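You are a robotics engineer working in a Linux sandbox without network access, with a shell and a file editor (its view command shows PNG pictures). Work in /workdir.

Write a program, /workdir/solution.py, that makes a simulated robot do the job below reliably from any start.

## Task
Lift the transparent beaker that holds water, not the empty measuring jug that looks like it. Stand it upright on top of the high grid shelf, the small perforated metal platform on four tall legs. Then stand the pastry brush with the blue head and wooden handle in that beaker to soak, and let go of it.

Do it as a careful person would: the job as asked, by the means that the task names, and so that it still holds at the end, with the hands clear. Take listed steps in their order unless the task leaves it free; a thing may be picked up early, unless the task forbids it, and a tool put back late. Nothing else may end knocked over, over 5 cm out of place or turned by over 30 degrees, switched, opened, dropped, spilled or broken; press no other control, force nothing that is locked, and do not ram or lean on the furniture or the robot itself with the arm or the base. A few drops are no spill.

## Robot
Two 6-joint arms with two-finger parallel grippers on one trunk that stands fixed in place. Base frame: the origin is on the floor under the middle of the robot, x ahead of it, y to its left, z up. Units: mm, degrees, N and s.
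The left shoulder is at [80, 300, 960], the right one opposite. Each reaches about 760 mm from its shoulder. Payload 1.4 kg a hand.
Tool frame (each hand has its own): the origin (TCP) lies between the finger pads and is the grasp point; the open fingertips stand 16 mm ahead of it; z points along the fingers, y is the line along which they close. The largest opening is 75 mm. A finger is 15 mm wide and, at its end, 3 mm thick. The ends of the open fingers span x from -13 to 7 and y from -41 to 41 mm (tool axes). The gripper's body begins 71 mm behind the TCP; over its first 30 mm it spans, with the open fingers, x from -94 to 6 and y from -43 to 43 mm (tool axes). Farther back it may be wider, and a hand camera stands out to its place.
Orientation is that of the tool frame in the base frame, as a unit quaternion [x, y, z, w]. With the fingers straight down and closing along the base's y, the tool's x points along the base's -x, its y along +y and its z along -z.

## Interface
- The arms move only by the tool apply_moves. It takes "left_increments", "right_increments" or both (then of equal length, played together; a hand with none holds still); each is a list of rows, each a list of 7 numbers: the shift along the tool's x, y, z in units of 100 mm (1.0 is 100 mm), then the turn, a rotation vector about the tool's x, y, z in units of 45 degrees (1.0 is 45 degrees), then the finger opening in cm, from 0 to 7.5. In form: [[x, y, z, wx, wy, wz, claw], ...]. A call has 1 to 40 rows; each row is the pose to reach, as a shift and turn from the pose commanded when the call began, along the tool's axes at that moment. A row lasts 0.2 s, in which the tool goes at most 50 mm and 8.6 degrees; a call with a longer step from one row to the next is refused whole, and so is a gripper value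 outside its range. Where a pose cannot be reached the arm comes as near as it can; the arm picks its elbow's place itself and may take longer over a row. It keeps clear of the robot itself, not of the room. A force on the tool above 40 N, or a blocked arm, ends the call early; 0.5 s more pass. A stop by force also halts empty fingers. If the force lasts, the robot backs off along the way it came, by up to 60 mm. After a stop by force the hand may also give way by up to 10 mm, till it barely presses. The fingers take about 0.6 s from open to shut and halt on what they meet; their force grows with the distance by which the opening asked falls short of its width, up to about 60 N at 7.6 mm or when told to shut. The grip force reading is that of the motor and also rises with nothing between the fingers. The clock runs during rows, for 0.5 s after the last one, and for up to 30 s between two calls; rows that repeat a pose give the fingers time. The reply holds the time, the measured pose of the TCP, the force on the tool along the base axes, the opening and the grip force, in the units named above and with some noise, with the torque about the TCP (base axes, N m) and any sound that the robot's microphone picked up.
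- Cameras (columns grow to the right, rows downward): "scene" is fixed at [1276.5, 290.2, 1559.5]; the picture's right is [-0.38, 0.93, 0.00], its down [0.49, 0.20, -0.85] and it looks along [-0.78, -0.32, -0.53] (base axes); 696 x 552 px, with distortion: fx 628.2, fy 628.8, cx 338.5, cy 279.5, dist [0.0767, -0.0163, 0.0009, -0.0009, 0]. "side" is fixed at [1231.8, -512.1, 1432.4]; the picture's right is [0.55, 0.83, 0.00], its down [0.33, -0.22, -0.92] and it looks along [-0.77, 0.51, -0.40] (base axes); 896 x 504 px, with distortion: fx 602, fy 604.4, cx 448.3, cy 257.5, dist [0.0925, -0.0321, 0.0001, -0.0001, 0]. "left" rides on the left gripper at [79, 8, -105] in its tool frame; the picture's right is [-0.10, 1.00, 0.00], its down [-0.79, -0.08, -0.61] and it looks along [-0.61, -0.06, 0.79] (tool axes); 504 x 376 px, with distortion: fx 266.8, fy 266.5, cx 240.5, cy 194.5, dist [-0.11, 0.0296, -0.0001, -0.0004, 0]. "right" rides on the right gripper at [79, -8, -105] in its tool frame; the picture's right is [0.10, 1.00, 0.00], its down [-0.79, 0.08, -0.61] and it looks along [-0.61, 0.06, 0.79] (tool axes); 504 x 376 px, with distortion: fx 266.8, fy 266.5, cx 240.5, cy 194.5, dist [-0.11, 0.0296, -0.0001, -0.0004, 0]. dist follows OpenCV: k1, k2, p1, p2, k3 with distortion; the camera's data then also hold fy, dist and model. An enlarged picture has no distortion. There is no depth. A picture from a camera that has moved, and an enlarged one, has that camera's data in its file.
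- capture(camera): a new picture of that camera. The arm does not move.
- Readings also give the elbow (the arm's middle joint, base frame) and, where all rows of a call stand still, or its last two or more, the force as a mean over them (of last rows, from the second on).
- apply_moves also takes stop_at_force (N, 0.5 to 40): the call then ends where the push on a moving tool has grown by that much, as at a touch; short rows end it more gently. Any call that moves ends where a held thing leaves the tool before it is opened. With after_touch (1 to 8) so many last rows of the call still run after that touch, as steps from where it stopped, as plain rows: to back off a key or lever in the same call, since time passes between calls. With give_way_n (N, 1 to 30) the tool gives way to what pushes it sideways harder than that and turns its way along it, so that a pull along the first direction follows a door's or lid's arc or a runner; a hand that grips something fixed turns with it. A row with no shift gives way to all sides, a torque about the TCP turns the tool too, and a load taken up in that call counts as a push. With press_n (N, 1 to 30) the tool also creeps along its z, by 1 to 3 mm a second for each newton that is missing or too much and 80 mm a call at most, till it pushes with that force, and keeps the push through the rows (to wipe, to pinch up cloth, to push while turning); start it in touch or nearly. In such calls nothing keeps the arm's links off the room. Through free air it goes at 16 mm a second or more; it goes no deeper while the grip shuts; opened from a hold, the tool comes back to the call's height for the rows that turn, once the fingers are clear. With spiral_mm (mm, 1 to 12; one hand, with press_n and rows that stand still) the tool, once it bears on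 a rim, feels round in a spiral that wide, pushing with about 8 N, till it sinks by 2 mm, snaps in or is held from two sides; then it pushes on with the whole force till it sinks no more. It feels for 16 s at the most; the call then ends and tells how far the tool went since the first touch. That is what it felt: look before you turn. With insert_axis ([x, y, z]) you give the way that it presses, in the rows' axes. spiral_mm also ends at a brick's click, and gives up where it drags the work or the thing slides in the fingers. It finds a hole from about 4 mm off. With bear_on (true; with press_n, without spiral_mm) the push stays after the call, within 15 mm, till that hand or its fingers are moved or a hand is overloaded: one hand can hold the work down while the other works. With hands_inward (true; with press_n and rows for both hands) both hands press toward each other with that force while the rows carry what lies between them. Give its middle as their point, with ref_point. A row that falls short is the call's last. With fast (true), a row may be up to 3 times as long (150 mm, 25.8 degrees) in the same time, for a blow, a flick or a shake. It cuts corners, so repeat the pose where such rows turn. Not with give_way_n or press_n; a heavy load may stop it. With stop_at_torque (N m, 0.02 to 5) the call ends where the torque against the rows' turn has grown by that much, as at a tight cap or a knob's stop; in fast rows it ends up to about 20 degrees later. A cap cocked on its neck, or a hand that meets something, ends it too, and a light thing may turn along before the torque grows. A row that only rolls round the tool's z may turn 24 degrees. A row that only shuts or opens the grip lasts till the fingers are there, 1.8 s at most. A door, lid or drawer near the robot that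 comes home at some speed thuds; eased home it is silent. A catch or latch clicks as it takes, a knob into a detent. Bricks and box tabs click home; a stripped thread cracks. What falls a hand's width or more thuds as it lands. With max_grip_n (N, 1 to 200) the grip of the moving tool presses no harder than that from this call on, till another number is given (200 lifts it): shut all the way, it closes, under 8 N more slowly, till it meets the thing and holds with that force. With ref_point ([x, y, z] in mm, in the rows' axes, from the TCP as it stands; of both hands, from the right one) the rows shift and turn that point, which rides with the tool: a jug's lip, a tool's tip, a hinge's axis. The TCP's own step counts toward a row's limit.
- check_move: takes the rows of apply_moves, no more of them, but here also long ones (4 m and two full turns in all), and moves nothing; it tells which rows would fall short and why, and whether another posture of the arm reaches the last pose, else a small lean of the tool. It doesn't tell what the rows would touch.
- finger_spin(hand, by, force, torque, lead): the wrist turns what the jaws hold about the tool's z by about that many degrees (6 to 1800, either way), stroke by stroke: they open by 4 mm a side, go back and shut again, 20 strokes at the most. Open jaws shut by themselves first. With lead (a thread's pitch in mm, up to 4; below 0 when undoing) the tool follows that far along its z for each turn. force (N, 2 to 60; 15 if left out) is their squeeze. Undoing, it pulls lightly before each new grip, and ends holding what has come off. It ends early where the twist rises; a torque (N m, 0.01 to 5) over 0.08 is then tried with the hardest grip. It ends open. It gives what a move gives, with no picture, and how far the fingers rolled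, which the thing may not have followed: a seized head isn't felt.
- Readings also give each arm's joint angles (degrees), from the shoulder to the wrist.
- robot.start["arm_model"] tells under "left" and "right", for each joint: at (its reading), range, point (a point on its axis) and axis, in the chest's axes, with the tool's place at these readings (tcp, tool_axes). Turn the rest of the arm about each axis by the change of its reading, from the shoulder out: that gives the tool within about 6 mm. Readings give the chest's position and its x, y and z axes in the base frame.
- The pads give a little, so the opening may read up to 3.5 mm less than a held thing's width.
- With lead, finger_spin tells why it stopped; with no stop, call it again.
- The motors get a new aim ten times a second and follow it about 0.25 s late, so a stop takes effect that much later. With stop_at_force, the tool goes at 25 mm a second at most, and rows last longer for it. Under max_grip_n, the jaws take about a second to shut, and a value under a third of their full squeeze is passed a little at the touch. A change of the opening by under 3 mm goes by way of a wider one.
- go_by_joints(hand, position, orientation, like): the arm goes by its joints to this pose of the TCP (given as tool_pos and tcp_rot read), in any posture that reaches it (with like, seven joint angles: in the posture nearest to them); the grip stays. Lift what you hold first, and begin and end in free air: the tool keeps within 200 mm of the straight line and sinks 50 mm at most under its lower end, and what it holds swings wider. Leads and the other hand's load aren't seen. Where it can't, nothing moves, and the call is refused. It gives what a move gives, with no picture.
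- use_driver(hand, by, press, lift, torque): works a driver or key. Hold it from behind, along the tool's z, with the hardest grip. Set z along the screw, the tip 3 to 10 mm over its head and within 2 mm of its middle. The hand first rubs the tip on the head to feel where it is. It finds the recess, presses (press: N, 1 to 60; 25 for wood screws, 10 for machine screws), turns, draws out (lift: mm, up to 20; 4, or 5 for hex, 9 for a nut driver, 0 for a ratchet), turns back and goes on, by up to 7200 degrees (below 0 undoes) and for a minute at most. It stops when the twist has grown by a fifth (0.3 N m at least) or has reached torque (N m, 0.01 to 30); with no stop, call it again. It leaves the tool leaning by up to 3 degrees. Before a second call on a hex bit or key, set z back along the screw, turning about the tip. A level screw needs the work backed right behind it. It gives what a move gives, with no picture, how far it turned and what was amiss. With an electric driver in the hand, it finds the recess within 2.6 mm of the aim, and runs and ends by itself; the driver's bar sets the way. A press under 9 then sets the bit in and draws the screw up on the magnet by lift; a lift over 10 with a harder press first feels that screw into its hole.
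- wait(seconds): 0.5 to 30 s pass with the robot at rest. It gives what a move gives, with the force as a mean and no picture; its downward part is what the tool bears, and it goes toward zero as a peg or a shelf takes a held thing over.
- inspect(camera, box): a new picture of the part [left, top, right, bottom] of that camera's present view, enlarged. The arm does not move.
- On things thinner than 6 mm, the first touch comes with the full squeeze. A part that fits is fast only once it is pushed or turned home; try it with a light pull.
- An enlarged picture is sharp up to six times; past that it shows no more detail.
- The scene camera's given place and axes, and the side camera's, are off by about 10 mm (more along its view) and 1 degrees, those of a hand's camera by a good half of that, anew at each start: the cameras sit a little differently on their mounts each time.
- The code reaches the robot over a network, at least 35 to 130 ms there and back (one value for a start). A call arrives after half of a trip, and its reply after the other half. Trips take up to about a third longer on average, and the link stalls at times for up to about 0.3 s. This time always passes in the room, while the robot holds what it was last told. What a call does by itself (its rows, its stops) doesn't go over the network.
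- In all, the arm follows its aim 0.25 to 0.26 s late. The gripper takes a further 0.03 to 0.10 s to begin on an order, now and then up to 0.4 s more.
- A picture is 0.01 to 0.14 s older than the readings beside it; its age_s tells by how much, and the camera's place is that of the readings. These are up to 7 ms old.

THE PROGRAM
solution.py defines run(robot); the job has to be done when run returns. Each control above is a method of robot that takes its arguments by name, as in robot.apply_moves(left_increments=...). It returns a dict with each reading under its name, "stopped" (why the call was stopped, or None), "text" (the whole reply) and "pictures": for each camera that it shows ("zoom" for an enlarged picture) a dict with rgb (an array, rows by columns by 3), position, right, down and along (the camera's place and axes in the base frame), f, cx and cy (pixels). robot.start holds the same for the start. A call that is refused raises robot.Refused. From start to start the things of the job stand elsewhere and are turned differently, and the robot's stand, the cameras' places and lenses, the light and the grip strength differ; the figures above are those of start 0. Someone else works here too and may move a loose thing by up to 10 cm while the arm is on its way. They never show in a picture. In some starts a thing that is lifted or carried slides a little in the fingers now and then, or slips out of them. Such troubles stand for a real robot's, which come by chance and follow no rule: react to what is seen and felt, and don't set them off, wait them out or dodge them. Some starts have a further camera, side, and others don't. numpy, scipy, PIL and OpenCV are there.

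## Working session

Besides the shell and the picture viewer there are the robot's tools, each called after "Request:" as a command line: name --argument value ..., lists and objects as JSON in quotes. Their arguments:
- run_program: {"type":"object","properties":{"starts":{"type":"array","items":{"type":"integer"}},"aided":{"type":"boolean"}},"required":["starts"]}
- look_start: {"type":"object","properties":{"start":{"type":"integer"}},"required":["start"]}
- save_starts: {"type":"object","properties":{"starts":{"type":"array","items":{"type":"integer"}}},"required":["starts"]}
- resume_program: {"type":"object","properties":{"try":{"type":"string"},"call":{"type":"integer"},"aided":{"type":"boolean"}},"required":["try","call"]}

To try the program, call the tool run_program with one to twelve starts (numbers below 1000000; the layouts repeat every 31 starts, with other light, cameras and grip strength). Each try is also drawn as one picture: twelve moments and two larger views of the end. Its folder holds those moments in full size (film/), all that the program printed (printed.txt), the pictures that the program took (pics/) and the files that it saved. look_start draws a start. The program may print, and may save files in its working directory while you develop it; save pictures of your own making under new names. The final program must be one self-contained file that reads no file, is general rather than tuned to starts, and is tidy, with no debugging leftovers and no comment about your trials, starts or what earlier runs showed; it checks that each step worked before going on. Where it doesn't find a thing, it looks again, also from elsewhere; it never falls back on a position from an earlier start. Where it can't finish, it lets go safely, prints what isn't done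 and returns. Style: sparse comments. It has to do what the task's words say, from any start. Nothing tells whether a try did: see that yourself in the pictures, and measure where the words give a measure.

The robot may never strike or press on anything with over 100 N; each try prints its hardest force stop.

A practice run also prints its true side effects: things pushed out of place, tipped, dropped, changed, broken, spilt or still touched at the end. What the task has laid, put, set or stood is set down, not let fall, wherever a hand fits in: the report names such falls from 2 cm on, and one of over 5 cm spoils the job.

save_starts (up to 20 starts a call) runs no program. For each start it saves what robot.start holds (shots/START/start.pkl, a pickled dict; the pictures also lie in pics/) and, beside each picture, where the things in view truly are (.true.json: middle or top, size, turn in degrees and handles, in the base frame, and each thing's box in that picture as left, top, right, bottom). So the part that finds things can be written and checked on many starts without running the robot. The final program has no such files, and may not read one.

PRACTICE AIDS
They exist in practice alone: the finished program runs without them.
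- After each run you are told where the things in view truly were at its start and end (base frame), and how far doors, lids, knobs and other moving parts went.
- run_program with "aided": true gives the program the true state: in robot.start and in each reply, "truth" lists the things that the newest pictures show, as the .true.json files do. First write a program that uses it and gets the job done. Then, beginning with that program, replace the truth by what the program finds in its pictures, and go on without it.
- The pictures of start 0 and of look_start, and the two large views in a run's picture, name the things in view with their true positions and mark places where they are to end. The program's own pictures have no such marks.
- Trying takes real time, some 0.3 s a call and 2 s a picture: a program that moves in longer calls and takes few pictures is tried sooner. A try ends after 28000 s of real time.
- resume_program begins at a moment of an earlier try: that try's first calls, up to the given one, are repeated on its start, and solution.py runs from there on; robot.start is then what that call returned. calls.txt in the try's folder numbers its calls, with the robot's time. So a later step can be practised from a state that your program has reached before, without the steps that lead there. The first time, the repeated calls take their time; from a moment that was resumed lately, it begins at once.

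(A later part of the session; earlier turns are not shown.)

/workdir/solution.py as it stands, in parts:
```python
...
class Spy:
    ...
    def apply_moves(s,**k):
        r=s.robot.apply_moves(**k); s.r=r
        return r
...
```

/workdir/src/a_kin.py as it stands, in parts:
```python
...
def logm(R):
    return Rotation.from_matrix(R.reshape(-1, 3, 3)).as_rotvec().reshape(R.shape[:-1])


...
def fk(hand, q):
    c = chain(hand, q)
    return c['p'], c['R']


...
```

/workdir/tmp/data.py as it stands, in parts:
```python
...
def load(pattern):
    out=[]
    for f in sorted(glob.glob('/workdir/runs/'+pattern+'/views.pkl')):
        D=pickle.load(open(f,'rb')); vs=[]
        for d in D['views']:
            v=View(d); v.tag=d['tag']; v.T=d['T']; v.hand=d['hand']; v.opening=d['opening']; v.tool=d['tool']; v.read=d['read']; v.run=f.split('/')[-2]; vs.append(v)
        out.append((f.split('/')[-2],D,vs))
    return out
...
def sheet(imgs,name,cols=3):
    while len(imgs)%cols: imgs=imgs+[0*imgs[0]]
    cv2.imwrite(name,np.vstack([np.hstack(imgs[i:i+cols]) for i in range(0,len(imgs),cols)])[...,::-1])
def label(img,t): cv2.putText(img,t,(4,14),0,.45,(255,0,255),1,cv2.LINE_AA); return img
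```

Request:
run_program --starts '[101,95,123,118,119,109,102,94]'

```text
start 101: the program ran to its end; ended at 1238 s after 573 calls; force stops 0; side effects: beaker tipped; spilled 149 ml or g; beaker was dropped, not set down; something was spilt; picture: runs/045_start101/film.png
truly, at the start (base frame, mm): transparent beaker middle [733.0, -25.0, 928.0], turned 173.0 degrees; high grid shelf top [631.0, -202.0, 1041.0], turned 0.0 degrees; pastry brush middle [592.0, 96.0, 866.0], turned -86.0 degrees; beaker top [720.0, -23.0, 877.0], turned 173.0 degrees; measuring cup middle [757.0, 346.0, 877.0], turned 0.0 degrees; measuring cup middle [821.0, 158.0, 875.0], turned 63.0 degrees
truly, at the end (base frame, mm): transparent beaker middle [372.0, -88.0, 44.0], turned 56.0 degrees; high grid shelf top [631.0, -202.0, 1041.0], turned 0.0 degrees; pastry brush middle [592.0, 96.0, 866.0], turned -86.0 degrees; measuring cup middle [757.0, 346.0, 877.0], turned 0.0 degrees
truly, parts that move: wax paper box lid turns from 0 (shut) to 130 (open) degrees: 18.6 at the start, 18.6 to 18.6 on the way, 18.6 at the end
.70 handle 0.48/0.90 moved [ 4.   1.9 -0.9] tilt 0
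    shut  open left 5.2
    raised  open left 5.1
    #11 hang [0.73] moved [ 5.1 -3.9 -0.1] tilt 1 turn 2 at [  9. -54. 109.]
    hover  open left 4.1
    borne  open left 3.6
    found seen [716.2  15.  876.7] 154 views 14 
plan right 24.0 [-25.3  44.1 108.6] pitch 15 1.8 1.8 [716.2 -45.  872.7] 109
    sight ev 1.12 handle 0.51/0.65 moved [ 3.  -0.   1.5] tilt 0
    sight ev 0.87 handle 0.52/1.00 moved [-1.7  0.8  0.3] tilt 0
    shut  open right 4.8
    raised  open right 4.7
    #16 hang [0.45] moved [-0.3  1.8 -3.4] tilt 4 turn 3 at [-30.  41. 113.]
    hover  open right 4.7
    borne  open right 4.6
    found seen [713.7 -44.1 876.1] 127 views 19 
plan left 24.0 [-12.7  49.2 110. ] pitch 12 0.7 0.6 [713.7 -44.1 872.1] 112
    sight ev 0.73 handle 0.31/0.50 moved [1.2 2.1 0.8] tilt 0
    sight ev 0.71 handle 0.38/0.90 moved [-0.5 -0.6 -0.3] tilt 0
    shut  open left 4.8
    raised  open left 4.8
    #21 hang [0.69] moved [ 4.3 -4.7 -5.5] tilt 4 turn 3 at [-13.  54. 114.]
    hover  open left 3.8
    borne  open left 3.8
    found seen [709.8 -44.8 876. ] 113 views 24 
plan left 24.0 [-36.   39.4 111.2] pitch 10 1.3 -0.2 [709.8   0.2 872. ] 68
    sight ev 0.92 handle 0.43/0.50 moved [ 1.5 -0.2  0.4] tilt 0
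    sight ev 0.65 handle 0.53/0.80 moved [ 1.6  0.8 -1.5] tilt 0
    shut  open left 6.2
    raised  open left 5.1
    #26 hang [0.73] moved [  3.1 -17.1   0.3] tilt 3 turn -7 at [-34.  44. 109.]
    hover  open left 5.1
    borne  open left 5.0
    found seen [705.2   6.  877.3] 61 views 29 
plan right 34.0 [-86.5   0.   70. ] pitch 20 8.4 7.4 [ 632.4 -202.7 1040.1] 60
    sight ev 1.13 handle 0.99/1.00 moved [ 5.  -3.7 -0.1] tilt 0
    sight ev 0.97 handle 0.93/1.00 moved [-0.  -0.3 -1.9] tilt 0
    shut  open right 17.3
    raised  open right 17.3
    #31 hang [0.28] moved [-7.8 -1.2 -2.7] tilt 6 turn 1 at [-86.   1.  67.]
    #32 hang [0.96, 1.31] moved [-5.7  0.3 -2.8] tilt 6 turn 2 at [-89.   3.  67.]
   !! t=858  was [ 34.4  36.3  62.    9.9 -34.6  16.9] from [ 34.5  35.9  60.8   6.3 -35.2  18. ] to [ 29.3  28.6  61.4  11.  -27.4  13.7] 19 read [ 29.6  28.   61.2  12.5 -27.9  13.7] F [-0.2, 0.0, -0.8] other [ 1.7 -1.5 77.1 72.5 -3.5  2.9]
the right arm was stopped: stopped in row 15 (right hand): the held thing left the tool; the commanded pose is now the measured one
Not done: standing the beaker on the shelf and standing the brush in the beaker, because the beaker of water was not found.

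start 95: the program ran to its end; ended at 787 s after 387 calls; force stops 0; side effects: beaker tipped; spilled 149 ml or g; something was spilt; picture: runs/045_start95/film.png
truly, at the start (base frame, mm): transparent beaker middle [775.0, -71.0, 928.0], turned 91.0 degrees; high grid shelf top [631.0, -252.0, 1041.0], turned 0.0 degrees; pastry brush middle [620.0, 103.0, 866.0], turned -104.0 degrees; beaker top [775.0, -58.0, 877.0], turned 91.0 degrees; measuring cup middle [757.0, 296.0, 877.0], turned 0.0 degrees; wax paper box lid middle [772.0, 520.0, 919.0], turned to 18.6 degrees (shut 0.0, open 130.0); wax paper box middle [769.0, 532.0, 886.0], turned 18.0 degrees; wax paper roll middle [768.0, 534.0, 883.0], turned 18.0 degrees
truly, at the end (base frame, mm): transparent beaker middle [648.0, -45.0, 908.0], turned -178.0 degrees; high grid shelf top [631.0, -252.0, 1041.0], turned 0.0 degrees; pastry brush middle [621.0, 101.0, 866.0], turned -116.0 degrees; beaker top [637.0, -96.0, 902.0], turned -178.0 degrees; measuring cup middle [757.0, 296.0, 877.0], turned 0.0 degrees
truly, parts that move: wax paper box lid turns from 0 (shut) to 130 (open) degrees: 18.6 at the start, 18.6 to 18.6 on the way, 18.6 at the end
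off [0. 0. 0.] 6
    found seen [771.2 -59.5 877.4] 94 views 8 
plan right 24.0 [ 47.   25.  112.7] pitch 7 -0.2 -1.1 [711.2 -29.5 873.4] 64
    sight ev 0.76 handle 0.00/0.00 moved [ 3.2 -2.  -0.5] tilt 0
    sight ev 0.64 handle 0.00/0.00 moved [-1.   2.7  0.2] tilt 0
    shut  open right 3.3
    shut  open right 5.1
    raised  open right 5.1
    #10 hang [0.49] moved [-2.  -1.7 -6.8] tilt 2 turn -0 at [ 45.  24. 121.]
    hover  open right 4.7
    borne  open right 4.6
    found seen [718.1 -24.3 878. ] 57 views 13 
plan right 34.0 [-86.5   0.   70. ] pitch 25 8.3 8.3 [ 629.7 -253.  1041.6] 50
    sight ev 1.06 handle 0.99/1.00 moved [ 0.6  3.1 -0. ] tilt 0
    sight ev 0.98 handle 1.00/1.00 moved [ 2.  -3.6  0.5] tilt 0
    shut  open right 17.3
    raised  open right 17.3
    #15 hang [0.25] moved [-0.5  2.2  1. ] tilt 1 turn 2 at [-87.   1.  70.]
    #16 hang [0.79, 1.44] moved [-2.6  1.3  1.1] tilt 3 turn 3 at [-88.   3.  66.]
   !! t=406  was [ 22.2  41.8  70.2   4.7 -16.4   7.6] from [ 22.1  40.5  69.4   1.3 -16.4   8.5] to [22.8 41.  59.5  9.8 -8.8  4.8] 16 read [22.6 41.8 59.7  9.5 -9.   5. ] F [0.1, -0.7, -0.8] other [ 1.3 -7.4 80.9 66.6 -1.7 -2.1]
the right arm was stopped: stopped in row 11 (right hand): the held thing left the tool; the commanded pose is now the measured one
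Not done: standing the beaker on the shelf and standing the brush in the beaker, because the beaker of water was not found.

start 123: the program ran to its end; ended at 2021 s after 1001 calls; force stops 0; side effects: none; picture: runs/045_start123/film.png
truly, at the start (base frame, mm): transparent beaker middle [720.0, 10.0, 928.0], turned 177.0 degrees; high grid shelf top [581.0, -202.0, 1041.0], turned 0.0 degrees; pastry brush middle [520.0, 46.0, 866.0], turned 98.0 degrees; beaker top [707.0, 11.0, 877.0], turned 177.0 degrees; measuring cup middle [707.0, 346.0, 877.0], turned 0.0 degrees; measuring cup middle [771.0, 158.0, 875.0], turned 63.0 degrees; measuring cup middle [778.0, 163.0, 882.0], turned 63.0 degrees; wax paper box lid middle [722.0, 570.0, 919.0], turned to 18.6 degrees (shut 0.0, open 130.0); wax paper box middle [719.0, 582.0, 886.0], turned 18.0 degrees; wax paper roll middle [718.0, 584.0, 883.0], turned 18.0 degrees
truly, at the end (base frame, mm): transparent beaker middle [568.0, -202.0, 1096.0], turned 11.0 degrees; high grid shelf top [581.0, -202.0, 1041.0], turned 0.0 degrees; pastry brush middle [547.0, -178.0, 1136.0], turned -15.0 degrees; beaker top [581.0, -199.0, 1045.0], turned 11.0 degrees; measuring cup middle [707.0, 346.0, 877.0], turned 0.0 degrees
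truly, parts that move: wax paper box lid turns from 0 (shut) to 130 (open) degrees: 18.6 at the start, 18.6 to 18.6 on the way, 18.6 at the end
   raised  open right 17.4
    #33 hang [0.17] moved [ 0.5  0.6 -0.2] tilt 2 turn -0 at [-89.  -0.  68.]
    #34 hang [0.54, 1.34] moved [2.2 1.9 0.3] tilt 1 turn 0 at [-90.   0.  68.]
    #35 hang [0.22] moved [-16.4  -3.3 -12.8] tilt 11 turn -0 at [-87.  -0.  68.]
    #36 hang [0.53, 0.93] moved [-13.1  -3.9 -11.1] tilt 11 turn -1 at [-89.  -1.  66.]
    hover  open right 17.3
    borne  open right 17.5
    found seen [ 581.2 -200.7 1042.7] 12 views 39 
    foundb [521.4  43.5 861.5] -81 views 42  
pick left place 122.0 pitch 51.0 lean 0.0 twist 0.0 score -0.3
    #42 left sightb [-0.1] moved [-0.9 10.1 -0.2] [ 0. -0.  1.]  
the brush is no longer where it was seen
    foundb [561.5  -6.3 865. ] -84 views 46  
pick left place 122.0 pitch 45.0 lean 0.0 twist 15.0 score -1.2
    #46 left sightb [0.87] moved [2.1 5.1 1.2] [-0. -0.  1.]  
    #47 left sightb [1.23] moved [1.3 5.8 1. ] [-0. -0. -1.]  
   !! settle [ -5.1   2.2 -27.6] [-24.   72.9  22.2  57.1 -32.4  34.3] [-0.1  2.6 -2.7  2.7 -0.1 -0.1]
the left hand is held back
    foundb [540.7   0.8 863. ] -81 views 51  
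pick left place 122.0 pitch 51.0 lean 0.0 twist 15.0 score -0.7
    #51 left sightb [1.18] moved [2.6 4.4 1.3] [ 0. -0. -0.]  
    #52 left sightb [1.26] moved [0.9 3.1 0.9] [ 0.  0. -0.]  
   !! settle [ -2.8   2.  -12.5] [-26.1  70.2  21.6  64.1 -25.3  32.7] [-0.1  1.9 -3.   2.5  0.   0. ]
the left hand is held back
    foundb [522.1   7.5 862.6] -79 views 56  
pick left place 122.0 pitch 57.0 lean 0.0 twist 15.0 score -0.3
    #56 left sightb [1.21] moved [4.  4.2 1.7] [-0.  0.  1.]  
    #57 left sightb [1.27] moved [2.4 3.6 1.5] [ 0. -0. -0.]  
    down [ 4.   4.3 13.5 13.8] q [-28.  65.  30.  62. -21.  30.] trim [-0.   1.9 -2.8  2.  -0.1 -0. ] 
    shut  open left 15.6
    #58 right sightb [1.48] moved [-8.1 -4.6 -3.1] [-3.  2.  0.]  
handover [179.4  -5.2   0. ] z [-0.1  1.  -0. ] y [0. 0. 1.] at [ 593.7   38.3 1020. ] score -0.9
    #59 right sightb [0.81] moved [1.9 0.8 0.5] [ 0. -3. -1.]  
    #60 right sightb [0.83] moved [ 0.8  1.4 -0.7] [-0. -0. -0.]  
    taken  open left 15.6 open right 8.4
    #61 left sightb [1.75] moved [ 2.7  1.7 -1.5] [-3. -1.  1.]  
    #62 left sightb [1.64, 1.74] moved [-2.   1.6 -7.5] [-3.  1.  0.]  
    confirm [1.5, 1.31] [ 2.5 -6.1 -0.6]
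    dipped  open right 8.0
    #64 right final [0.75, 1.0] moved [-5.5 -3.6 15.3] [-135.    2.   -6.]  [15.8  3.6  8.6]
    confirm [1.19, 0.94] [-0.8  2.  -0.5]
Done: the brush soaks in the beaker on the shelf.

start 118: the program ran to its end; ended at 1148 s after 554 calls; force stops 0; side effects: none; picture: runs/045_start118/film.png
truly, at the start (base frame, mm): transparent beaker middle [700.0, -14.0, 928.0], turned -179.0 degrees; high grid shelf top [581.0, -202.0, 1041.0], turned 0.0 degrees; pastry brush middle [519.0, 39.0, 866.0], turned -85.0 degrees; beaker top [687.0, -14.0, 877.0], turned -179.0 degrees; measuring cup middle [707.0, 346.0, 877.0], turned 0.0 degrees; measuring cup middle [771.0, 158.0, 875.0], turned 63.0 degrees; measuring cup middle [778.0, 163.0, 882.0], turned 63.0 degrees; wax paper box lid middle [722.0, 570.0, 919.0], turned to 18.6 degrees (shut 0.0, open 130.0); wax paper box middle [719.0, 582.0, 886.0], turned 18.0 degrees; wax paper roll middle [718.0, 584.0, 883.0], turned 18.0 degrees
truly, at the end (base frame, mm): transparent beaker middle [568.0, -209.0, 1096.0], turned 19.0 degrees; high grid shelf top [581.0, -202.0, 1041.0], turned 0.0 degrees; pastry brush middle [543.0, -216.0, 1137.0], turned 14.0 degrees; beaker top [581.0, -204.0, 1045.0], turned 19.0 degrees; measuring cup middle [707.0, 346.0, 877.0], turned 0.0 degrees
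truly, parts that move: wax paper box lid turns from 0 (shut) to 130 (open) degrees: 18.6 at the start, 18.6 to 18.6 on the way, 18.6 at the end; upright clamp screw turns from 0 (shut) to 3700 (open) degrees: 7.3 at the start, 7.3 to 7.3 on the way, 7.3 at the end; upright clamp handle slides from 0 (shut) to -43 (open) mm: 0 at the start, 0 to 0 on the way, 0 at the end
open left 4.7
    #11 hang [0.76] moved [ 5.3 -5.7 -3.8] tilt 1 turn 4 at [ 23. -50. 112.]
    hover  open left 4.7
    borne  open left 4.6
    found seen [657.2 -11.  877.7] 111 views 14 
plan left 24.0 [-46.1  24.2 107.2] pitch 17 2.9 2.6 [657.2  19.  873.7] 36
    sight ev 1.09 handle 0.55/0.55 moved [-1.  -2.3 -0.8] tilt 0
    sight ev 1.23 handle 0.95/0.95 moved [2.1 1.8 0.3] tilt 0
    shut  open left 6.6
    raised  open left 6.5
    #16 hang [1.08] moved [ 3.1 -3.4  1.7] tilt 2 turn 4 at [-47.  30. 105.]
    hover  open left 6.1
    borne  open left 6.1
    found seen [654.1  23.1 878.3] 45 views 19 
plan right 34.0 [-86.5   0.   70. ] pitch 25 8.7 8.7 [ 580.1 -204.1 1041. ] 40
    sight ev 0.62 handle 0.99/1.00 moved [ 0.1  3.3 -0.7] tilt 0
    sight ev 0.66 handle 0.99/1.00 moved [ 3.8 -5.  -0.7] tilt 0
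    shut  open right 18.7
    raised  open right 18.2
    #21 hang [0.21] moved [ 10.4 -24.7  -7.9] tilt 6 turn -19 at [-88.   0.  69.]
    #22 hang [0.72, 0.77] moved [  7.4 -25.4  -8.2] tilt 7 turn -19 at [-86.  -0.  69.]
    #23 hang [0.17] moved [ 0.4 -0.8 -0.2] tilt 6 turn -0 at [-86.   0.  69.]
    #24 hang [0.52, 1.33] moved [2.4 1.1 1.1] tilt 6 turn 0 at [-88.  -1.  67.]
    hover  open right 18.0
    borne  open right 18.0
    found seen [ 578.6 -204.4 1044.9] 20 views 27 
    foundb [515.3  38.3 864.5] 96 views 30  
pick left place 122.0 pitch 57.0 lean 0.0 twist 0.0 score 0.0
    #30 left sightb [1.34] moved [-0.  -1.4 -0.4] [ 0. -0. -0.]  
    #31 left sightb [1.4] moved [-0.3  0.3  0.3] [-0. -0. -0.]  
    down [-0.4 -0.2  9.1  9.3] q [-22.  45.  67.  48. -31.  61.] trim [ 0.1 -0.3 -0.  -0.2  0.  -0. ] 
    shut  open left 15.6
    #32 right sightb [1.79] moved [-2.8  1.  -0.4] [-0. -0.  0.]  
handover [166.9  -0.   -5.7] z [-0.3  0.   0.9] y [ 0. -1.  0.] at [ 554.9   22.3 1114. ] score -0.8
    #33 right sightb [0.96] moved [ 0.9 -4.5 -0.9] [0. 0. 1.]  
    #34 right sightb [0.99] moved [0.6 1.3 0.1] [ 0.  0. -0.]  
    taken  open left 15.6 open right 17.2
    #35 left sightb [1.75] moved [-0.4  1.6  1.4] [ 1. -1. -0.]  
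    #36 left sightb [1.66, 0.9] moved [ 1.3 -1.1  0.8] [0. 1. 0.]  
    confirm [1.35, 1.55] [ 1.5 -2.5 -1.7]
    dipped  open right 17.2
    #38 right final [1.4, 0.28] moved [  3.    1.4 -10. ] [ 8.  3. -1.]  [ 8.8 -1.3  9. ]
    #39 left final [1.4, 0.28, 1.04] moved [ 1.7  1.6 -9.4] [ 8.  3. -1.]  [ 9.8 -1.1  8.2]
    confirm [1.5, 0.91, 1.22] [-1.1  0.4 -0. ]
Done: the brush soaks in the beaker on the shelf.

start 119: the program ran to its end; ended at 1122 s after 568 calls; force stops 0; side effects: none; picture: runs/045_start119/film.png
truly, at the start (base frame, mm): transparent beaker middle [724.0, -27.0, 928.0], turned -147.0 degrees; high grid shelf top [581.0, -202.0, 1041.0], turned 0.0 degrees; pastry brush middle [535.0, 12.0, 866.0], turned -72.0 degrees; beaker top [713.0, -34.0, 877.0], turned -147.0 degrees; measuring cup middle [707.0, 346.0, 877.0], turned 0.0 degrees; measuring cup middle [771.0, 158.0, 875.0], turned 63.0 degrees; measuring cup middle [778.0, 163.0, 882.0], turned 63.0 degrees; wax paper box lid middle [722.0, 570.0, 919.0], turned to 18.6 degrees (shut 0.0, open 130.0); wax paper box middle [719.0, 582.0, 886.0], turned 18.0 degrees; wax paper roll middle [718.0, 584.0, 883.0], turned 18.0 degrees
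truly, at the end (base frame, mm): transparent beaker middle [572.0, -202.0, 1096.0], turned 10.0 degrees; high grid shelf top [581.0, -202.0, 1041.0], turned 0.0 degrees; pastry brush middle [550.0, -186.0, 1136.0], turned -24.0 degrees; beaker top [585.0, -200.0, 1045.0], turned 10.0 degrees; measuring cup middle [707.0, 346.0, 877.0], turned 0.0 degrees
truly, parts that move: wax paper box lid turns from 0 (shut) to 130 (open) degrees: 18.6 at the start, 18.6 to 18.6 on the way, 18.6 at the end
0.00/0.00 moved [-0.8 -3.  -0.7] tilt 0
    shut  open left 3.3
    shut  open left 4.6
    raised  open left 4.6
    #11 hang [0.63] moved [-4.2 -0.6 -1.1] tilt 2 turn 4 at [ 49. -24. 110.]
    hover  open left 4.5
    borne  open left 4.5
    found seen [667.2  23.6 875.2] -42 views 14 
plan right 34.0 [-86.5   0.   70. ] pitch 25 8.7 8.6 [ 580.4 -204.  1039.5] -20
    sight ev 0.72 handle 0.99/1.00 moved [-0.8 -2.8  3.6] tilt 0
    sight ev 1.03 handle 0.99/1.00 moved [ 1.3 -1.  -0.4] tilt 0
    shut  open right 19.1
    raised  open right 17.6
    #16 hang [0.85] moved [-25.   42.6 -30.4] tilt 25 turn 28 at [-79.   2.  74.]
    hover  open right 16.8
    borne  open right 16.7
the beaker is not held well
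    found seen [677.   22.9 875.1] -15 views 19 
plan right 34.0 [-86.5   0.   70. ] pitch 25 9.6 9.6 [ 580.3 -203.7 1039.6] 10
    sight ev 0.79 handle 0.99/1.00 moved [-1.5  1.6  2.3] tilt 0
    sight ev 0.67 handle 1.00/1.00 moved [-0.4 -0.5  0.2] tilt 0
    shut  open right 17.9
    raised  open right 17.9
    #21 hang [0.81] moved [-0.4  0.2  1.2] tilt 1 turn 0 at [-85.  -0.  70.]
    #22 hang [0.84] moved [-4.2 -2.4 -2.9] tilt 2 turn -1 at [-84.  -1.  69.]
    hover  open right 17.8
    borne  open right 17.8
    found seen [ 583.9 -202.  1043.8] 10 views 25 
    foundb [533.4  10.1 865.2] 107 views 28  
pick left place 122.0 pitch 57.0 lean 0.0 twist 0.0 score 0.0
    #28 left sightb [1.19] moved [-1.7 -0.5  1.4] [ 0. -0.  0.]  
    #29 left sightb [1.02] moved [-0.2  0.   0.9] [ 0.  0. -0.]  
    down [-0.4 -0.2  9.   9.2] q [-26.  48.  63.  43. -23.  41.] trim [-0.1 -0.7  0.5 -0.1  0.2 -0.1] 
    shut  open left 15.8
    #30 right sightb [1.84] moved [ 1.1  0.4 -0.4] [-3. -1. -0.]  
handover [165.4  -0.   -5.2] z [-0.1  0.   1. ] y [ 0. -1.  0.] at [ 562.9  126.1 1018.1] score -0.9
    #31 right sightb [1.06] moved [ 0.3 -1.8  0.5] [-0. -0.  1.]  
    #32 right sightb [1.04] moved [ 1.6 -0.2 -1.2] [-0.  1. -0.]  
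    taken  open left 15.8 open right 16.7
    #33 left sightb [1.78] moved [-4.9  2.8 -1.2] [ 2. -1. -1.]  
    #34 left sightb [1.74, 1.35] moved [ 1.3 -1.9  0.7] [ 3.  0. -0.]  
    confirm [1.42, 1.43] [-0.6 -0.   0.3]
    dipped  open right 16.7
    #36 right final [0.75, 0.44] moved [ -7.7  -1.4 -10.6] [-44.   5.   1.]  [13.5 -8.8  6.2]
    #37 left final [0.74, 0.41, 0.87] moved [ -7.7  -1.7 -10.1] [-46.   5.   1.]  [14.1 -8.6  6.5]
    confirm [1.39, 1.08, 1.3] [-0.  -0.9  0.4]
Done: the brush soaks in the beaker on the shelf.

start 109: the program ran to its end; ended at 1079 s after 539 calls; force stops 0; side effects: none; picture: runs/045_start109/film.png
truly, at the start (base frame, mm): transparent beaker middle [706.0, -79.0, 928.0], turned -87.0 degrees; high grid shelf top [581.0, -252.0, 1041.0], turned 0.0 degrees; pastry brush middle [520.0, 28.0, 866.0], turned -90.0 degrees; beaker top [707.0, -92.0, 877.0], turned -87.0 degrees; measuring cup middle [707.0, 296.0, 877.0], turned 0.0 degrees; wax paper box lid middle [722.0, 520.0, 919.0], turned to 18.6 degrees (shut 0.0, open 130.0); wax paper box middle [719.0, 532.0, 886.0], turned 18.0 degrees; wax paper roll middle [718.0, 534.0, 883.0], turned 18.0 degrees; measuring cup middle [771.0, 108.0, 875.0], turned 63.0 degrees; measuring cup middle [778.0, 113.0, 882.0], turned 63.0 degrees
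truly, at the end (base frame, mm): transparent beaker middle [571.0, -252.0, 1096.0], turned 4.0 degrees; high grid shelf top [581.0, -252.0, 1041.0], turned 0.0 degrees; pastry brush middle [551.0, -273.0, 1137.0], turned 41.0 degrees; beaker top [584.0, -251.0, 1045.0], turned 4.0 degrees; measuring cup middle [707.0, 296.0, 877.0], turned 0.0 degrees
truly, parts that move: wax paper box lid turns from 0 (shut) to 130 (open) degrees: 18.6 at the start, 18.6 to 18.6 on the way, 18.6 at the end; upright clamp screw turns from 0 (shut) to 3700 (open) degrees: 7.3 at the start, 7.3 to 7.3 on the way, 7.3 at the end; upright clamp pad slides from -58 (shut) to 42 (open) mm: 0.1 at the start, 0.1 to 0.1 on the way, 0.1 at the end
off [0. 0. 0.] 7
    found seen [705.8 -92.2 877.3] -87 views 9 
plan left 34.0 [-86.5   0.   76. ] pitch 20 8.4 8.0 [681.8 -77.2 873.3] -27
    sight ev 1.10 handle 1.00/1.00 moved [0.7 0.6 1.6] tilt 0
    sight ev 0.68 handle 0.99/1.00 moved [-0.5 -3.5 -0.7] tilt 0
    shut  open left 17.2
    raised  open left 17.2
    #11 hang [0.71] moved [ 2.  15.7 -2.4] tilt 5 turn 11 at [-88.  -2.  72.]
    hover  open left 17.2
    borne  open left 17.2
    found seen [689.2 -75.3 877.1] -16 views 16 
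plan right 34.0 [-86.5   0.   70. ] pitch 25 9.6 9.6 [ 582.4 -253.5 1040.3] 5
    sight ev 0.72 handle 1.00/1.00 moved [-1.   0.6  1.5] tilt 0
    sight ev 0.66 handle 1.00/1.00 moved [ 0.3 -1.1 -1.3] tilt 0
    shut  open right 17.9
    raised  open right 17.9
    #18 hang [0.85] moved [-0.5 -1.2 -0. ] tilt 1 turn -1 at [-86.   1.  70.]
    #19 hang [0.77] moved [-1.2  0.1 -1.1] tilt 2 turn -0 at [-87.   0.  69.]
    hover  open right 17.9
    borne  open right 17.9
    found seen [ 582.9 -252.2 1044.3] 7 views 22 
    foundb [518.2  24.7 865.6] 90 views 25  
pick left place 122.0 pitch 57.0 lean 0.0 twist 0.0 score 0.0
    #25 left sightb [1.55] moved [-0.8 -0.5 -0.7] [ 0.  0. -0.]  
    #26 left sightb [0.04] moved [-1.3 -3.9  1.5] [ 0. -0. -0.]  
the brush is no longer where it was seen
    foundb [521.2 -39.1 865.2] 90 views 30  
pick left place 122.0 pitch 57.0 lean 0.0 twist 15.0 score -0.3
    #30 left sightb [1.58] moved [-1.2 -0.6  0.9] [-0. -0. -1.]  
    #31 left sightb [1.55] moved [ 0.2 -0.1  0.1] [0. 0. 0.]  
    down [ 0.2  0.8  9.7 10.3] q [-30.  55.  50.  50. -24.  40.] trim [-0.  -0.3  0.3 -0.4 -0.1 -0.2] 
    shut  open left 15.6
    #32 right sightb [1.76] moved [-6.6  2.6  0.1] [-1. -2.  1.]  
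handover [179.4  -0.   -5.2] z [-0.1  0.   1. ] y [ 0. -1.  0.] at [ 554.9   19.5 1119.4] score -0.9
    #33 right sightb [0.89] moved [ 1.6 -3.4 -1.5] [-0.  0. -0.]  
    #34 right sightb [0.89] moved [-1.4  0.9  0.7] [-0. -1. -0.]  
    taken  open left 15.6 open right 16.7
    #35 left sightb [1.29] moved [4.6 2.5 0.7] [2. 1. 0.]  
    #36 left sightb [1.26, 1.49] moved [ 0.1 -1.7 -1.2] [-2.  0.  0.]  
    confirm [1.32, 1.17] [ 1.5 -1.1 -1.5]
    dipped  open right 16.7
    #38 right final [1.06, 0.62] moved [ -4.9   1.9 -11.4] [44.  3. -0.]  [ 5.3 11.9  7.1]
    confirm [1.23, 1.18] [-0.8 -0.3  0.9]
Done: the brush soaks in the beaker on the shelf.

start 102: the program ran to its end; ended at 885 s after 420 calls; force stops 0; side effects: none; picture: runs/045_start102/film.png
truly, at the start (base frame, mm): transparent beaker middle [744.0, 20.0, 928.0], turned -143.0 degrees; high grid shelf top [581.0, -152.0, 1041.0], turned 0.0 degrees; pastry brush middle [601.0, 216.0, 866.0], turned 139.0 degrees; beaker top [733.0, 12.0, 877.0], turned -143.0 degrees; measuring cup middle [707.0, 396.0, 877.0], turned 0.0 degrees; measuring cup middle [771.0, 208.0, 875.0], turned 63.0 degrees; measuring cup middle [778.0, 213.0, 882.0], turned 63.0 degrees
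truly, at the end (base frame, mm): transparent beaker middle [570.0, -134.0, 1096.0], turned -69.0 degrees; high grid shelf top [581.0, -152.0, 1041.0], turned 0.0 degrees; pastry brush middle [549.0, -175.0, 1142.0], turned 44.0 degrees; beaker top [575.0, -146.0, 1045.0], turned -69.0 degrees; measuring cup middle [707.0, 396.0, 877.0], turned 0.0 degrees
truly, parts that move: upright clamp screw turns from 0 (shut) to 3700 (open) degrees: 7.3 at the start, 7.3 to 7.3 on the way, 7.3 at the end; upright clamp handle slides from 0 (shut) to -43 (open) mm: 0 at the start, 0 to 0 on the way, 0 at the end; upright clamp pad slides from -58 (shut) to 42 (open) mm: 0.1 at the start, 0.1 to 0.1 on the way, 0.1 at the end; wax paper box lid turns from 0 (shut) to 130 (open) degrees: 18.6 at the start, 18.6 to 18.6 on the way, 18.6 at the end
off [0. 0. 0.] 6
    found seen [734.9  10.8 877.1] -143 views 8 
plan left 24.0 [-38.9 -32.7 108.6] pitch 15 1.8 0.9 [674.9  55.8 873.1] -83
    sight ev 1.08 handle 0.56/0.60 moved [-2.4 -0.5  0.2] tilt 0
    sight ev 1.14 handle 0.99/1.00 moved [2.3 1.1 0.7] tilt 0
    shut  open left 5.1
    raised  open left 5.2
    #10 hang [0.87] moved [ 1.6 -3.9 -2.6] tilt 3 turn -11 at [-40. -38. 111.]
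    hover  open left 5.1
    borne  open left 4.9
    found seen [670.6  50.1 878.2] -97 views 13 
plan left 34.0 [-86.5   0.   70. ] pitch 20 9.0 8.1 [ 572.2 -146.  1042.3] -70
    sight ev 0.82 handle 1.00/1.00 moved [-0.6 -0.8  0.4] tilt 0
    sight ev 0.67 handle 1.00/1.00 moved [ 0.8 -1.2  0.1] tilt 0
    shut  open left 17.7
    raised  open left 17.7
    #15 hang [0.73] moved [-6.2  3.4 -1.2] tilt 7 turn -2 at [-89.  -3.  65.]
    #16 hang [0.69] moved [ 5.8  2.3 -0.1] tilt 5 turn 2 at [-88.  -3.  66.]
    hover  open left 17.6
    borne  open left 17.6
    found seen [ 575.6 -149.8 1044.8] -68 views 19 
    foundb [601.8 214.  866.4] -42 views 22  
pick left place 122.0 pitch 57.0 lean 0.0 twist 0.0 score 0.0
    #22 left sightb [1.33] moved [ 1.2 -0.3  0.3] [-0.  0.  1.]  
    #23 left sightb [1.43] moved [ 0.8  2.4 -0.2] [ 0. -0.  0.]  
    down [-0.1  0.1  9.6  9.8] q [ -6.  55.  50.  47. -19.  29.] trim [-0.   0.6 -1.2  0.7 -0.1  0.2] 
    shut  open left 15.8
    #24 right sightb [1.71] moved [-5.2 -4.3  3.1] [-0.  3.  0.]  
handover [179.4  -5.2   0. ] z [-0.1  1.  -0. ] y [0. 0. 1.] at [574.2 218.7 994.4] score -0.8
    #25 right sightb [0.75] moved [ 1.1  0.6 -2.9] [-0. -1. -0.]  
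    #26 right sightb [0.74] moved [-0.2  4.   3.7] [ 0.  0. -0.]  
    taken  open left 15.8 open right 8.5
    #27 left sightb [1.63] moved [ 1.3 -0.7  0.4] [-1.  1.  1.]  
    #28 left sightb [1.58, 1.3] moved [-0.2  0.2  2. ] [-1. -0.  0.]  
    confirm [1.17, 1.3] [-0.9  4.7  1.8]
    dipped  open right 8.3
    #30 right final [1.21, 0.94] moved [ -5.5  -4.4 -10.3] [-9.  2. -4.]  [16.7  5.9  9.4]
    confirm [1.22, 1.17] [ 1.6 -3.  -1.8]
Done: the brush soaks in the beaker on the shelf.

start 94: the program ran to its end; ended at 1052 s after 546 calls; force stops 0; side effects: none; picture: runs/045_start94/film.png
truly, at the start (base frame, mm): transparent beaker middle [694.0, -86.0, 928.0], turned 173.0 degrees; high grid shelf top [581.0, -252.0, 1041.0], turned 0.0 degrees; pastry brush middle [518.0, 99.0, 866.0], turned -79.0 degrees; beaker top [681.0, -84.0, 877.0], turned 173.0 degrees; measuring cup middle [707.0, 296.0, 877.0], turned 0.0 degrees; wax paper box lid middle [722.0, 520.0, 919.0], turned to 18.6 degrees (shut 0.0, open 130.0); wax paper box middle [719.0, 532.0, 886.0], turned 18.0 degrees; wax paper roll middle [718.0, 534.0, 883.0], turned 18.0 degrees; measuring cup middle [771.0, 108.0, 875.0], turned 63.0 degrees; measuring cup middle [778.0, 113.0, 882.0], turned 63.0 degrees
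truly, at the end (base frame, mm): transparent beaker middle [577.0, -243.0, 1096.0], turned -49.0 degrees; high grid shelf top [581.0, -252.0, 1041.0], turned 0.0 degrees; pastry brush middle [554.0, -276.0, 1137.0], turned 41.0 degrees; beaker top [586.0, -253.0, 1045.0], turned -49.0 degrees; measuring cup middle [707.0, 296.0, 877.0], turned 0.0 degrees
truly, parts that move: wax paper box lid turns from 0 (shut) to 130 (open) degrees: 18.6 at the start, 18.6 to 18.6 on the way, 18.6 at the end

plan right 24.0 [ -4.  -53.6 105.8] pitch 20 5.0 5.0 [656.6 -24.3 875.2] -126
    sight ev 0.81 handle 0.40/0.50 moved [0.2 1.9 2.6] tilt 0
    sight ev 0.71 handle 0.77/1.00 moved [ 0.9 -2.5  0.4] tilt 0
    shut  open right 2.8
    shut  open right 5.3
    raised  open right 5.3
    #13 hang [0.59] moved [5.2 8.2 0.4] tilt 3 turn 2 at [ -2. -52. 106.]
    hover  open right 5.3
    borne  open right 5.2
    found seen [656.2 -23.1 878.6] -123 views 16 
plan left 24.0 [ 37.1 -38.7 107.2] pitch 17 4.2 4.2 [656.2 -53.1 874.6] -63
    sight ev 0.84 handle 0.00/0.00 moved [-1.3 -1.5  0.2] tilt 0
    sight ev 0.76 handle 0.00/0.00 moved [1.4 3.1 0.3] tilt 0
    shut  open left 6.7
    raised  open left 5.7
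    #18 hang [0.61] moved [12.1 -8.6 -1.3] tilt 5 turn -3 at [ 34. -41. 108.]
    hover  open left 5.5
    borne  open left 5.3
    found seen [655.1 -56.3 879.2] -75 views 21 
plan right 34.0 [-86.5   0.   70. ] pitch 20 8.4 7.6 [ 581.8 -252.1 1042.1] -45
    sight ev 1.30 handle 0.99/1.00 moved [0.8 2.3 0.5] tilt 0
    sight ev 1.09 handle 0.96/1.00 moved [ 1.3 -3.3 -0. ] tilt 0
    shut  open right 17.6
    raised  open right 17.6
    #23 hang [1.08] moved [-2.1 -0.7 -7.3] tilt 2 turn -4 at [-89.  -5.  74.]
    #24 hang [1.19] moved [-0.   0.4 -0.4] tilt 2 turn -1 at [-89.  -7.  74.]
    hover  open right 17.6
    borne  open right 17.6
    found seen [ 586.4 -253.2 1045.1] -48 views 27 
    foundb [514.7  97.8 869.1] 102 views 30  
pick left place 122.0 pitch 57.0 lean 0.0 twist 0.0 score 0.0
    #30 left sightb [1.42] moved [-0.7 -1.6  0. ] [ 0. -0. -1.]  
    #31 left sightb [1.41] moved [ 0.4 -0.5 -1.1] [-0.  0. -0.]  
    down [ 1.   1.2 10.4 10.5] q [-15.  43.  70.  53. -30.  57.] trim [ 0.1  0.1 -0.3  0.1 -0.3 -0.3] 
    shut  open left 15.4
    #32 right sightb [1.83] moved [-2.9  1.3 -1.6] [-3. -0. -0.]  
handover [179.4  -0.   -5.2] z [-0.1  0.   1. ] y [ 0. -1.  0.] at [ 551.    60.8 1127.6] score -0.8
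    #33 right sightb [0.82] moved [ 0.6 -0.8 -2.3] [ 0. -0. -0.]  
    #34 right sightb [0.84] moved [-0.5 -0.7  1.2] [-0.  0. -0.]  
    taken  open left 15.4 open right 16.9
    #35 left sightb [1.4] moved [0.7 1.8 2.7] [7. 0. 0.]  
    #36 left sightb [1.38, 1.81] moved [ 0.6 -2.3 -0.9] [1. 0. 0.]  
    confirm [1.11, 1.2] [0.  0.  1.2]
    dipped  open right 17.1
    #38 right final [0.92, 0.7] moved [ -8.4   3.2 -10.6] [41.  5. -0.]  [10.3 12.4  5.5]
    confirm [0.93, 1.06] [ 0.1 -0.7 -2.3]
Done: the brush soaks in the beaker on the shelf.
```

```bash
cd /workdir && python - <<'E'
import pickle,sys
sys.path.insert(0,'tmp')
from data import *
np.set_printoptions(suppress=True,linewidth=220,precision=1)
ims=[]
for run,ks,t0,t1 in (('045_start95',(14,15,16,17),345,410),('045_start101',(30,31,32,33),790,862)):
    (name,D,vs),=load(run)
    calls=[l.split() for l in open(f'runs/{run}/calls.txt')]
    mv=[(int(c[0]),float(c[1])) for c in calls if c[3]=='apply_moves']
    print(run,len(mv),len(D['log']))
    for (n,t),(hand,old,was,aims,trim) in zip(mv,D['log']):
        if t0<t<t1:
            p,R=fk(hand,aims[-1]); print(n,t,hand,len(aims),fk(hand,was)[0],'->',p,R[:,2].round(2),aims[-1])
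    ims+=[label(vs[i].rgb.copy(),'%s #%d %s'%(run,i,vs[i].hand)) for i in ks]
sheet(ims,'tmp/m.png',4)
E
```

```text
045_start95 165 165
171 351.4 right 32 [ 382.1 -298.4 1123.3] -> [ 609.6  -72.4 1160.1] [ 0.9  0.4 -0.1] [21.5 19.7 79.5 -2.9  0.1 13.2]
173 356.3 right 21 [ 606.9  -74.9 1163. ] -> [607.2 -99.6 944.3] [ 0.9  0.1 -0.5] [ 24.3  31.7  93.6  -7.4 -16.8   7.7]
177 364.0 right 29 [609.3 -99.9 952.3] -> [667.2 -94.5 936.1] [ 0.9  0.1 -0.5] [ 22.1  44.9  73.4  -0.8 -15.2   7.1]
179 366.4 right 9 [666.2 -91.1 941.3] -> [673.6 -94.2 934.9] [ 0.9  0.1 -0.5] [ 21.9  46.4  70.9   0.1 -15.    7. ]
181 368.1 right 5 [672.3 -91.6 940.4] -> [674.  -94.6 935.2] [ 0.9  0.1 -0.5] [ 21.8  46.5  70.6   0.5 -14.8   7.6]
184 371.4 right 7 [673.2 -93.  940.3] -> [674.  -94.6 935.2] [ 0.9  0.1 -0.5] [ 21.8  46.5  70.6   0.5 -14.8   7.6]
186 373.1 right 5 [673.3 -93.1 940.3] -> [673.3 -95.9 934.7] [ 0.9  0.1 -0.4] [ 22.1  46.5  70.9   0.3 -16.6   8.4]
188 374.7 right 5 [672.9 -94.6 938.1] -> [674.1 -96.2 949.3] [ 0.9  0.1 -0.4] [ 22.1  45.1  71.2  -0.3 -16.8   7.7]
190 376.3 right 5 [673.4 -94.9 939.2] -> [673.3 -96.6 951.9] [ 0.9  0.1 -0.4] [ 22.   44.7  71.1   0.3 -16.5   8.3]
192 378.0 right 5 [673.  -95.9 938.1] -> [674.3 -94.6 957.2] [ 0.9  0.1 -0.4] [ 22.2  44.6  70.6   0.3 -16.6   7.5]
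193 380.1 right 7 [672.7 -94.8 941.2] -> [674.3 -94.6 957.2] [ 0.9  0.1 -0.4] [ 22.2  44.6  70.6   0.3 -16.6   7.5]
195 385.7 right 21 [672.8 -95.1 941.3] -> [ 674.2  -94.9 1008.4] [ 0.9  0.1 -0.3] [ 22.1  40.5  69.4   1.3 -16.4   8.5]
199 394.1 left 28 [ 382.8  302.5 1136.5] -> [ 577.1  111.7 1084.8] [ 0.7 -0.5 -0.5] [-17.7  18.9  79.5  19.6 -13.7  24. ]
203 403.1 left 28 [ 576.6  115.6 1087.5] -> [ 379.9  302.8 1136.3] [ 0.6 -0.  -0.8] [ 1.4 -8.1 81.3 67.1 -1.2 -2.4]
205 405.9 right 16 [665.  -98.3 976.2] -> [ 671.5  -66.4 1049.3] [ 0.9  0.2 -0.3] [22.8 41.  59.5  9.8 -8.8  4.8]
206 408.1 right 7 [ 674.1  -69.  1040.7] -> [ 674.1  -69.  1040.7] [ 0.9  0.2 -0.3] [22.6 41.8 59.7  9.5 -9.   5. ]
045_start101 251 251
367 791.9 right 7 [ 378.8 -297.6 1138.2] -> [ 376.1 -299.2 1138. ] [ 0.6 -0.  -0.8] [ 1.1 -8.8 81.5 67.4 -2.5  2.6]
369 799.2 right 32 [ 378.  -297.8 1137.6] -> [ 505.3  -69.4 1117. ] [ 1.   0.1 -0.2] [ 37.6   4.5 103.5  -6.  -33.2   3.8]
371 803.4 right 17 [ 505.2  -70.4 1121.8] -> [589.1 -61.1 977.3] [ 1.   0.  -0.3] [ 31.4  28.5 100.3 -21.2 -29.   14. ]
375 810.6 right 25 [585.7 -61.  978.2] -> [650.2 -65.  963.6] [ 1.   0.  -0.3] [ 27.6  40.5  83.7 -16.6 -26.1  12. ]
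377 814.4 right 15 [648.1 -63.9 969.5] -> [656.7 -65.  962.4] [ 1.   0.  -0.3] [ 27.3  41.8  81.6 -16.  -25.8  11.9]
379 816.1 right 5 [655.  -63.4 966.9] -> [656.9 -65.9 964.4] [ 1.  -0.  -0.3] [ 27.3  41.7  81.4 -15.7 -26.3  11.8]
381 817.9 right 5 [654.8 -64.  967.3] -> [657.2 -65.5 964.6] [ 1.   0.  -0.3] [ 27.3  41.7  82.  -17.  -26.2  12.2]
384 821.3 right 7 [655.5 -63.6 968.2] -> [657.2 -65.5 964.6] [ 1.   0.  -0.3] [ 27.3  41.7  82.  -17.  -26.2  12.2]
386 823.1 right 5 [655.5 -63.7 968. ] -> [656.4 -65.8 959.5] [ 1.   0.  -0.3] [ 27.2  41.8  82.9 -17.9 -25.7  12.1]
387 825.3 right 7 [655.4 -63.8 966.6] -> [656.4 -65.8 959.5] [ 1.   0.  -0.3] [ 27.2  41.8  82.9 -17.9 -25.7  12.1]
389 831.0 right 21 [655.6 -63.7 966.7] -> [ 655.4  -65.5 1031. ] [ 1.   0.  -0.2] [ 27.2  35.9  81.3 -16.6 -25.9  13.4]
393 838.5 left 22 [ 384.6  303.  1115.6] -> [ 572.1  203.3 1024.3] [ 0.5 -0.4 -0.7] [ -3.5  33.6  58.4  50.4 -22.5  -2. ]
397 846.3 left 22 [ 568.1  206.  1024.7] -> [ 381.8  304.1 1117.4] [ 0.5 -0.  -0.8] [ 1.9 -2.1 77.2 72.9 -3.1  3. ]
399 850.5 right 17 [648.2 -68.2 996.3] -> [ 639.6  -38.3 1074.1] [ 1.  -0.  -0.2] [ 31.1  34.6  73.1  -6.  -30.8  15.7]
401 854.8 right 18 [ 635.8  -42.3 1043.6] -> [ 625.6  -14.3 1115.3] [ 1.  -0.  -0.2] [ 34.5  35.9  60.8   6.3 -35.2  18. ]
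403 858.5 right 19 [ 620.8  -18.6 1088.7] -> [ 621.5  -62.6 1166.2] [ 1.   0.  -0.2] [ 29.3  28.6  61.4  11.  -27.4  13.7]
404 860.7 right 7 [ 616.6  -63.4 1169.3] -> [ 616.6  -63.4 1169.3] [ 1.   0.  -0.2] [ 29.6  28.   61.2  12.5 -27.9  13.7]
```

View /workdir/tmp/m.png

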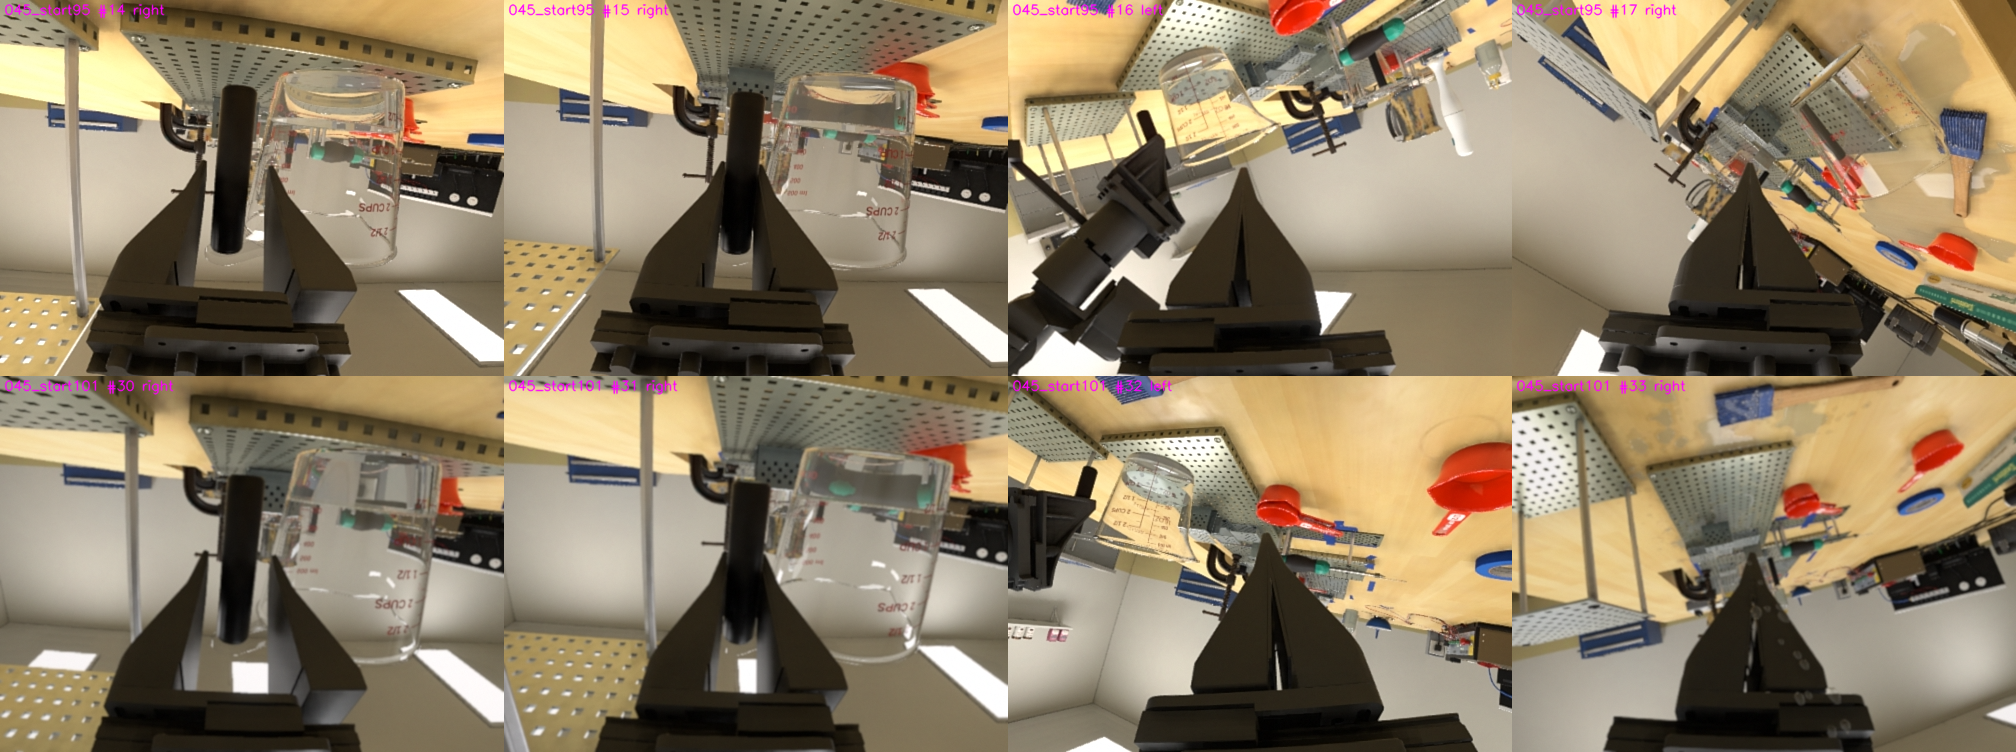

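```bash
cd /workdir && cat > tmp/mk_diag.py <<'E'
import pickle,sys
sys.path.insert(0,'tmp')
from data import *
run,after,mode=sys.argv[1],int(sys.argv[2]),sys.argv[3]
(name,D,vs),=load(run)
calls=[l.split() for l in open(f'runs/{run}/calls.txt')]
mv=[int(c[0]) for c in calls if c[3]=='apply_moves']
L=[(hand,old.tolist(),aims.tolist()) for n,(hand,old,was,aims,trim) in zip(mv,D['log']) if n>after and hand=='right'][:int(sys.argv[4])]
src=open('src/a_kin.py').read()+'\nL=%r\nMODE=%r\n'%(L,mode)+'''
np.set_printoptions(suppress=True,linewidth=220,precision=2)
def show(robot,r,pic=True):
    s='t %.1f %s open %.2f grip %.1f F %s M %s %s'%(r['time'],r['right_tool_pos'],r['right_opening'],r['right_grasp_force'],r['right_force'],r['right_moment'],r['stopped'] or '')
    if pic:
        T={t['name']:t for t in robot.capture(camera='right').get('truth',[])}
        b=T.get('transparent beaker')
        if b: s+=' | %s yaw %s tilt %s'%(b['centre'],b['yaw'],b['tilt'])
    print(s,flush=True)
def run(robot):
    show(robot,robot.start)
    for hand,old,aims in L:
        aims=np.array(aims); aim=np.array(old)
        for part in ([aims] if MODE=='whole' else [aims[i:i+2] for i in range(0,len(aims),2)]):
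            (p0,R0),(p,R)=fk(hand,aim),fk(hand,part); aim=part[-1]
            r=robot.apply_moves(right_increments=np.c_[(p-p0)@R0/100,logm(R0.T@R)/(np.pi/4),np.zeros(len(part))].tolist())
            show(robot,r)
            if r['stopped']: print(r['text']); return
'''
open('solution.py','w').write(src)
E
python tmp/mk_diag.py 045_start95 203 steps 1 && tail -22 solution.py | cut -c1-150
```

```text
    return np.stack(out, -1)

L=[('right', [22.08214708753569, 40.45211942068397, 69.43697243886658, 1.2519909544772734, -16.4074567725892, 8.511987690918307], [[22.150724810455017
MODE='steps'

np.set_printoptions(suppress=True,linewidth=220,precision=2)
def show(robot,r,pic=True):
    s='t %.1f %s open %.2f grip %.1f F %s M %s %s'%(r['time'],r['right_tool_pos'],r['right_opening'],r['right_grasp_force'],r['right_force'],r['right_
    if pic:
        T={t['name']:t for t in robot.capture(camera='right').get('truth',[])}
        b=T.get('transparent beaker')
        if b: s+=' | %s yaw %s tilt %s'%(b['centre'],b['yaw'],b['tilt'])
    print(s,flush=True)
def run(robot):
    show(robot,robot.start)
    for hand,old,aims in L:
        aims=np.array(aims); aim=np.array(old)
        for part in ([aims] if MODE=='whole' else [aims[i:i+2] for i in range(0,len(aims),2)]):
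            (p0,R0),(p,R)=fk(hand,aim),fk(hand,part); aim=part[-1]
            r=robot.apply_moves(right_increments=np.c_[(p-p0)@R0/100,logm(R0.T@R)/(np.pi/4),np.zeros(len(part))].tolist())
            show(robot,r)
            if r['stopped']: print(r['text']); return
```

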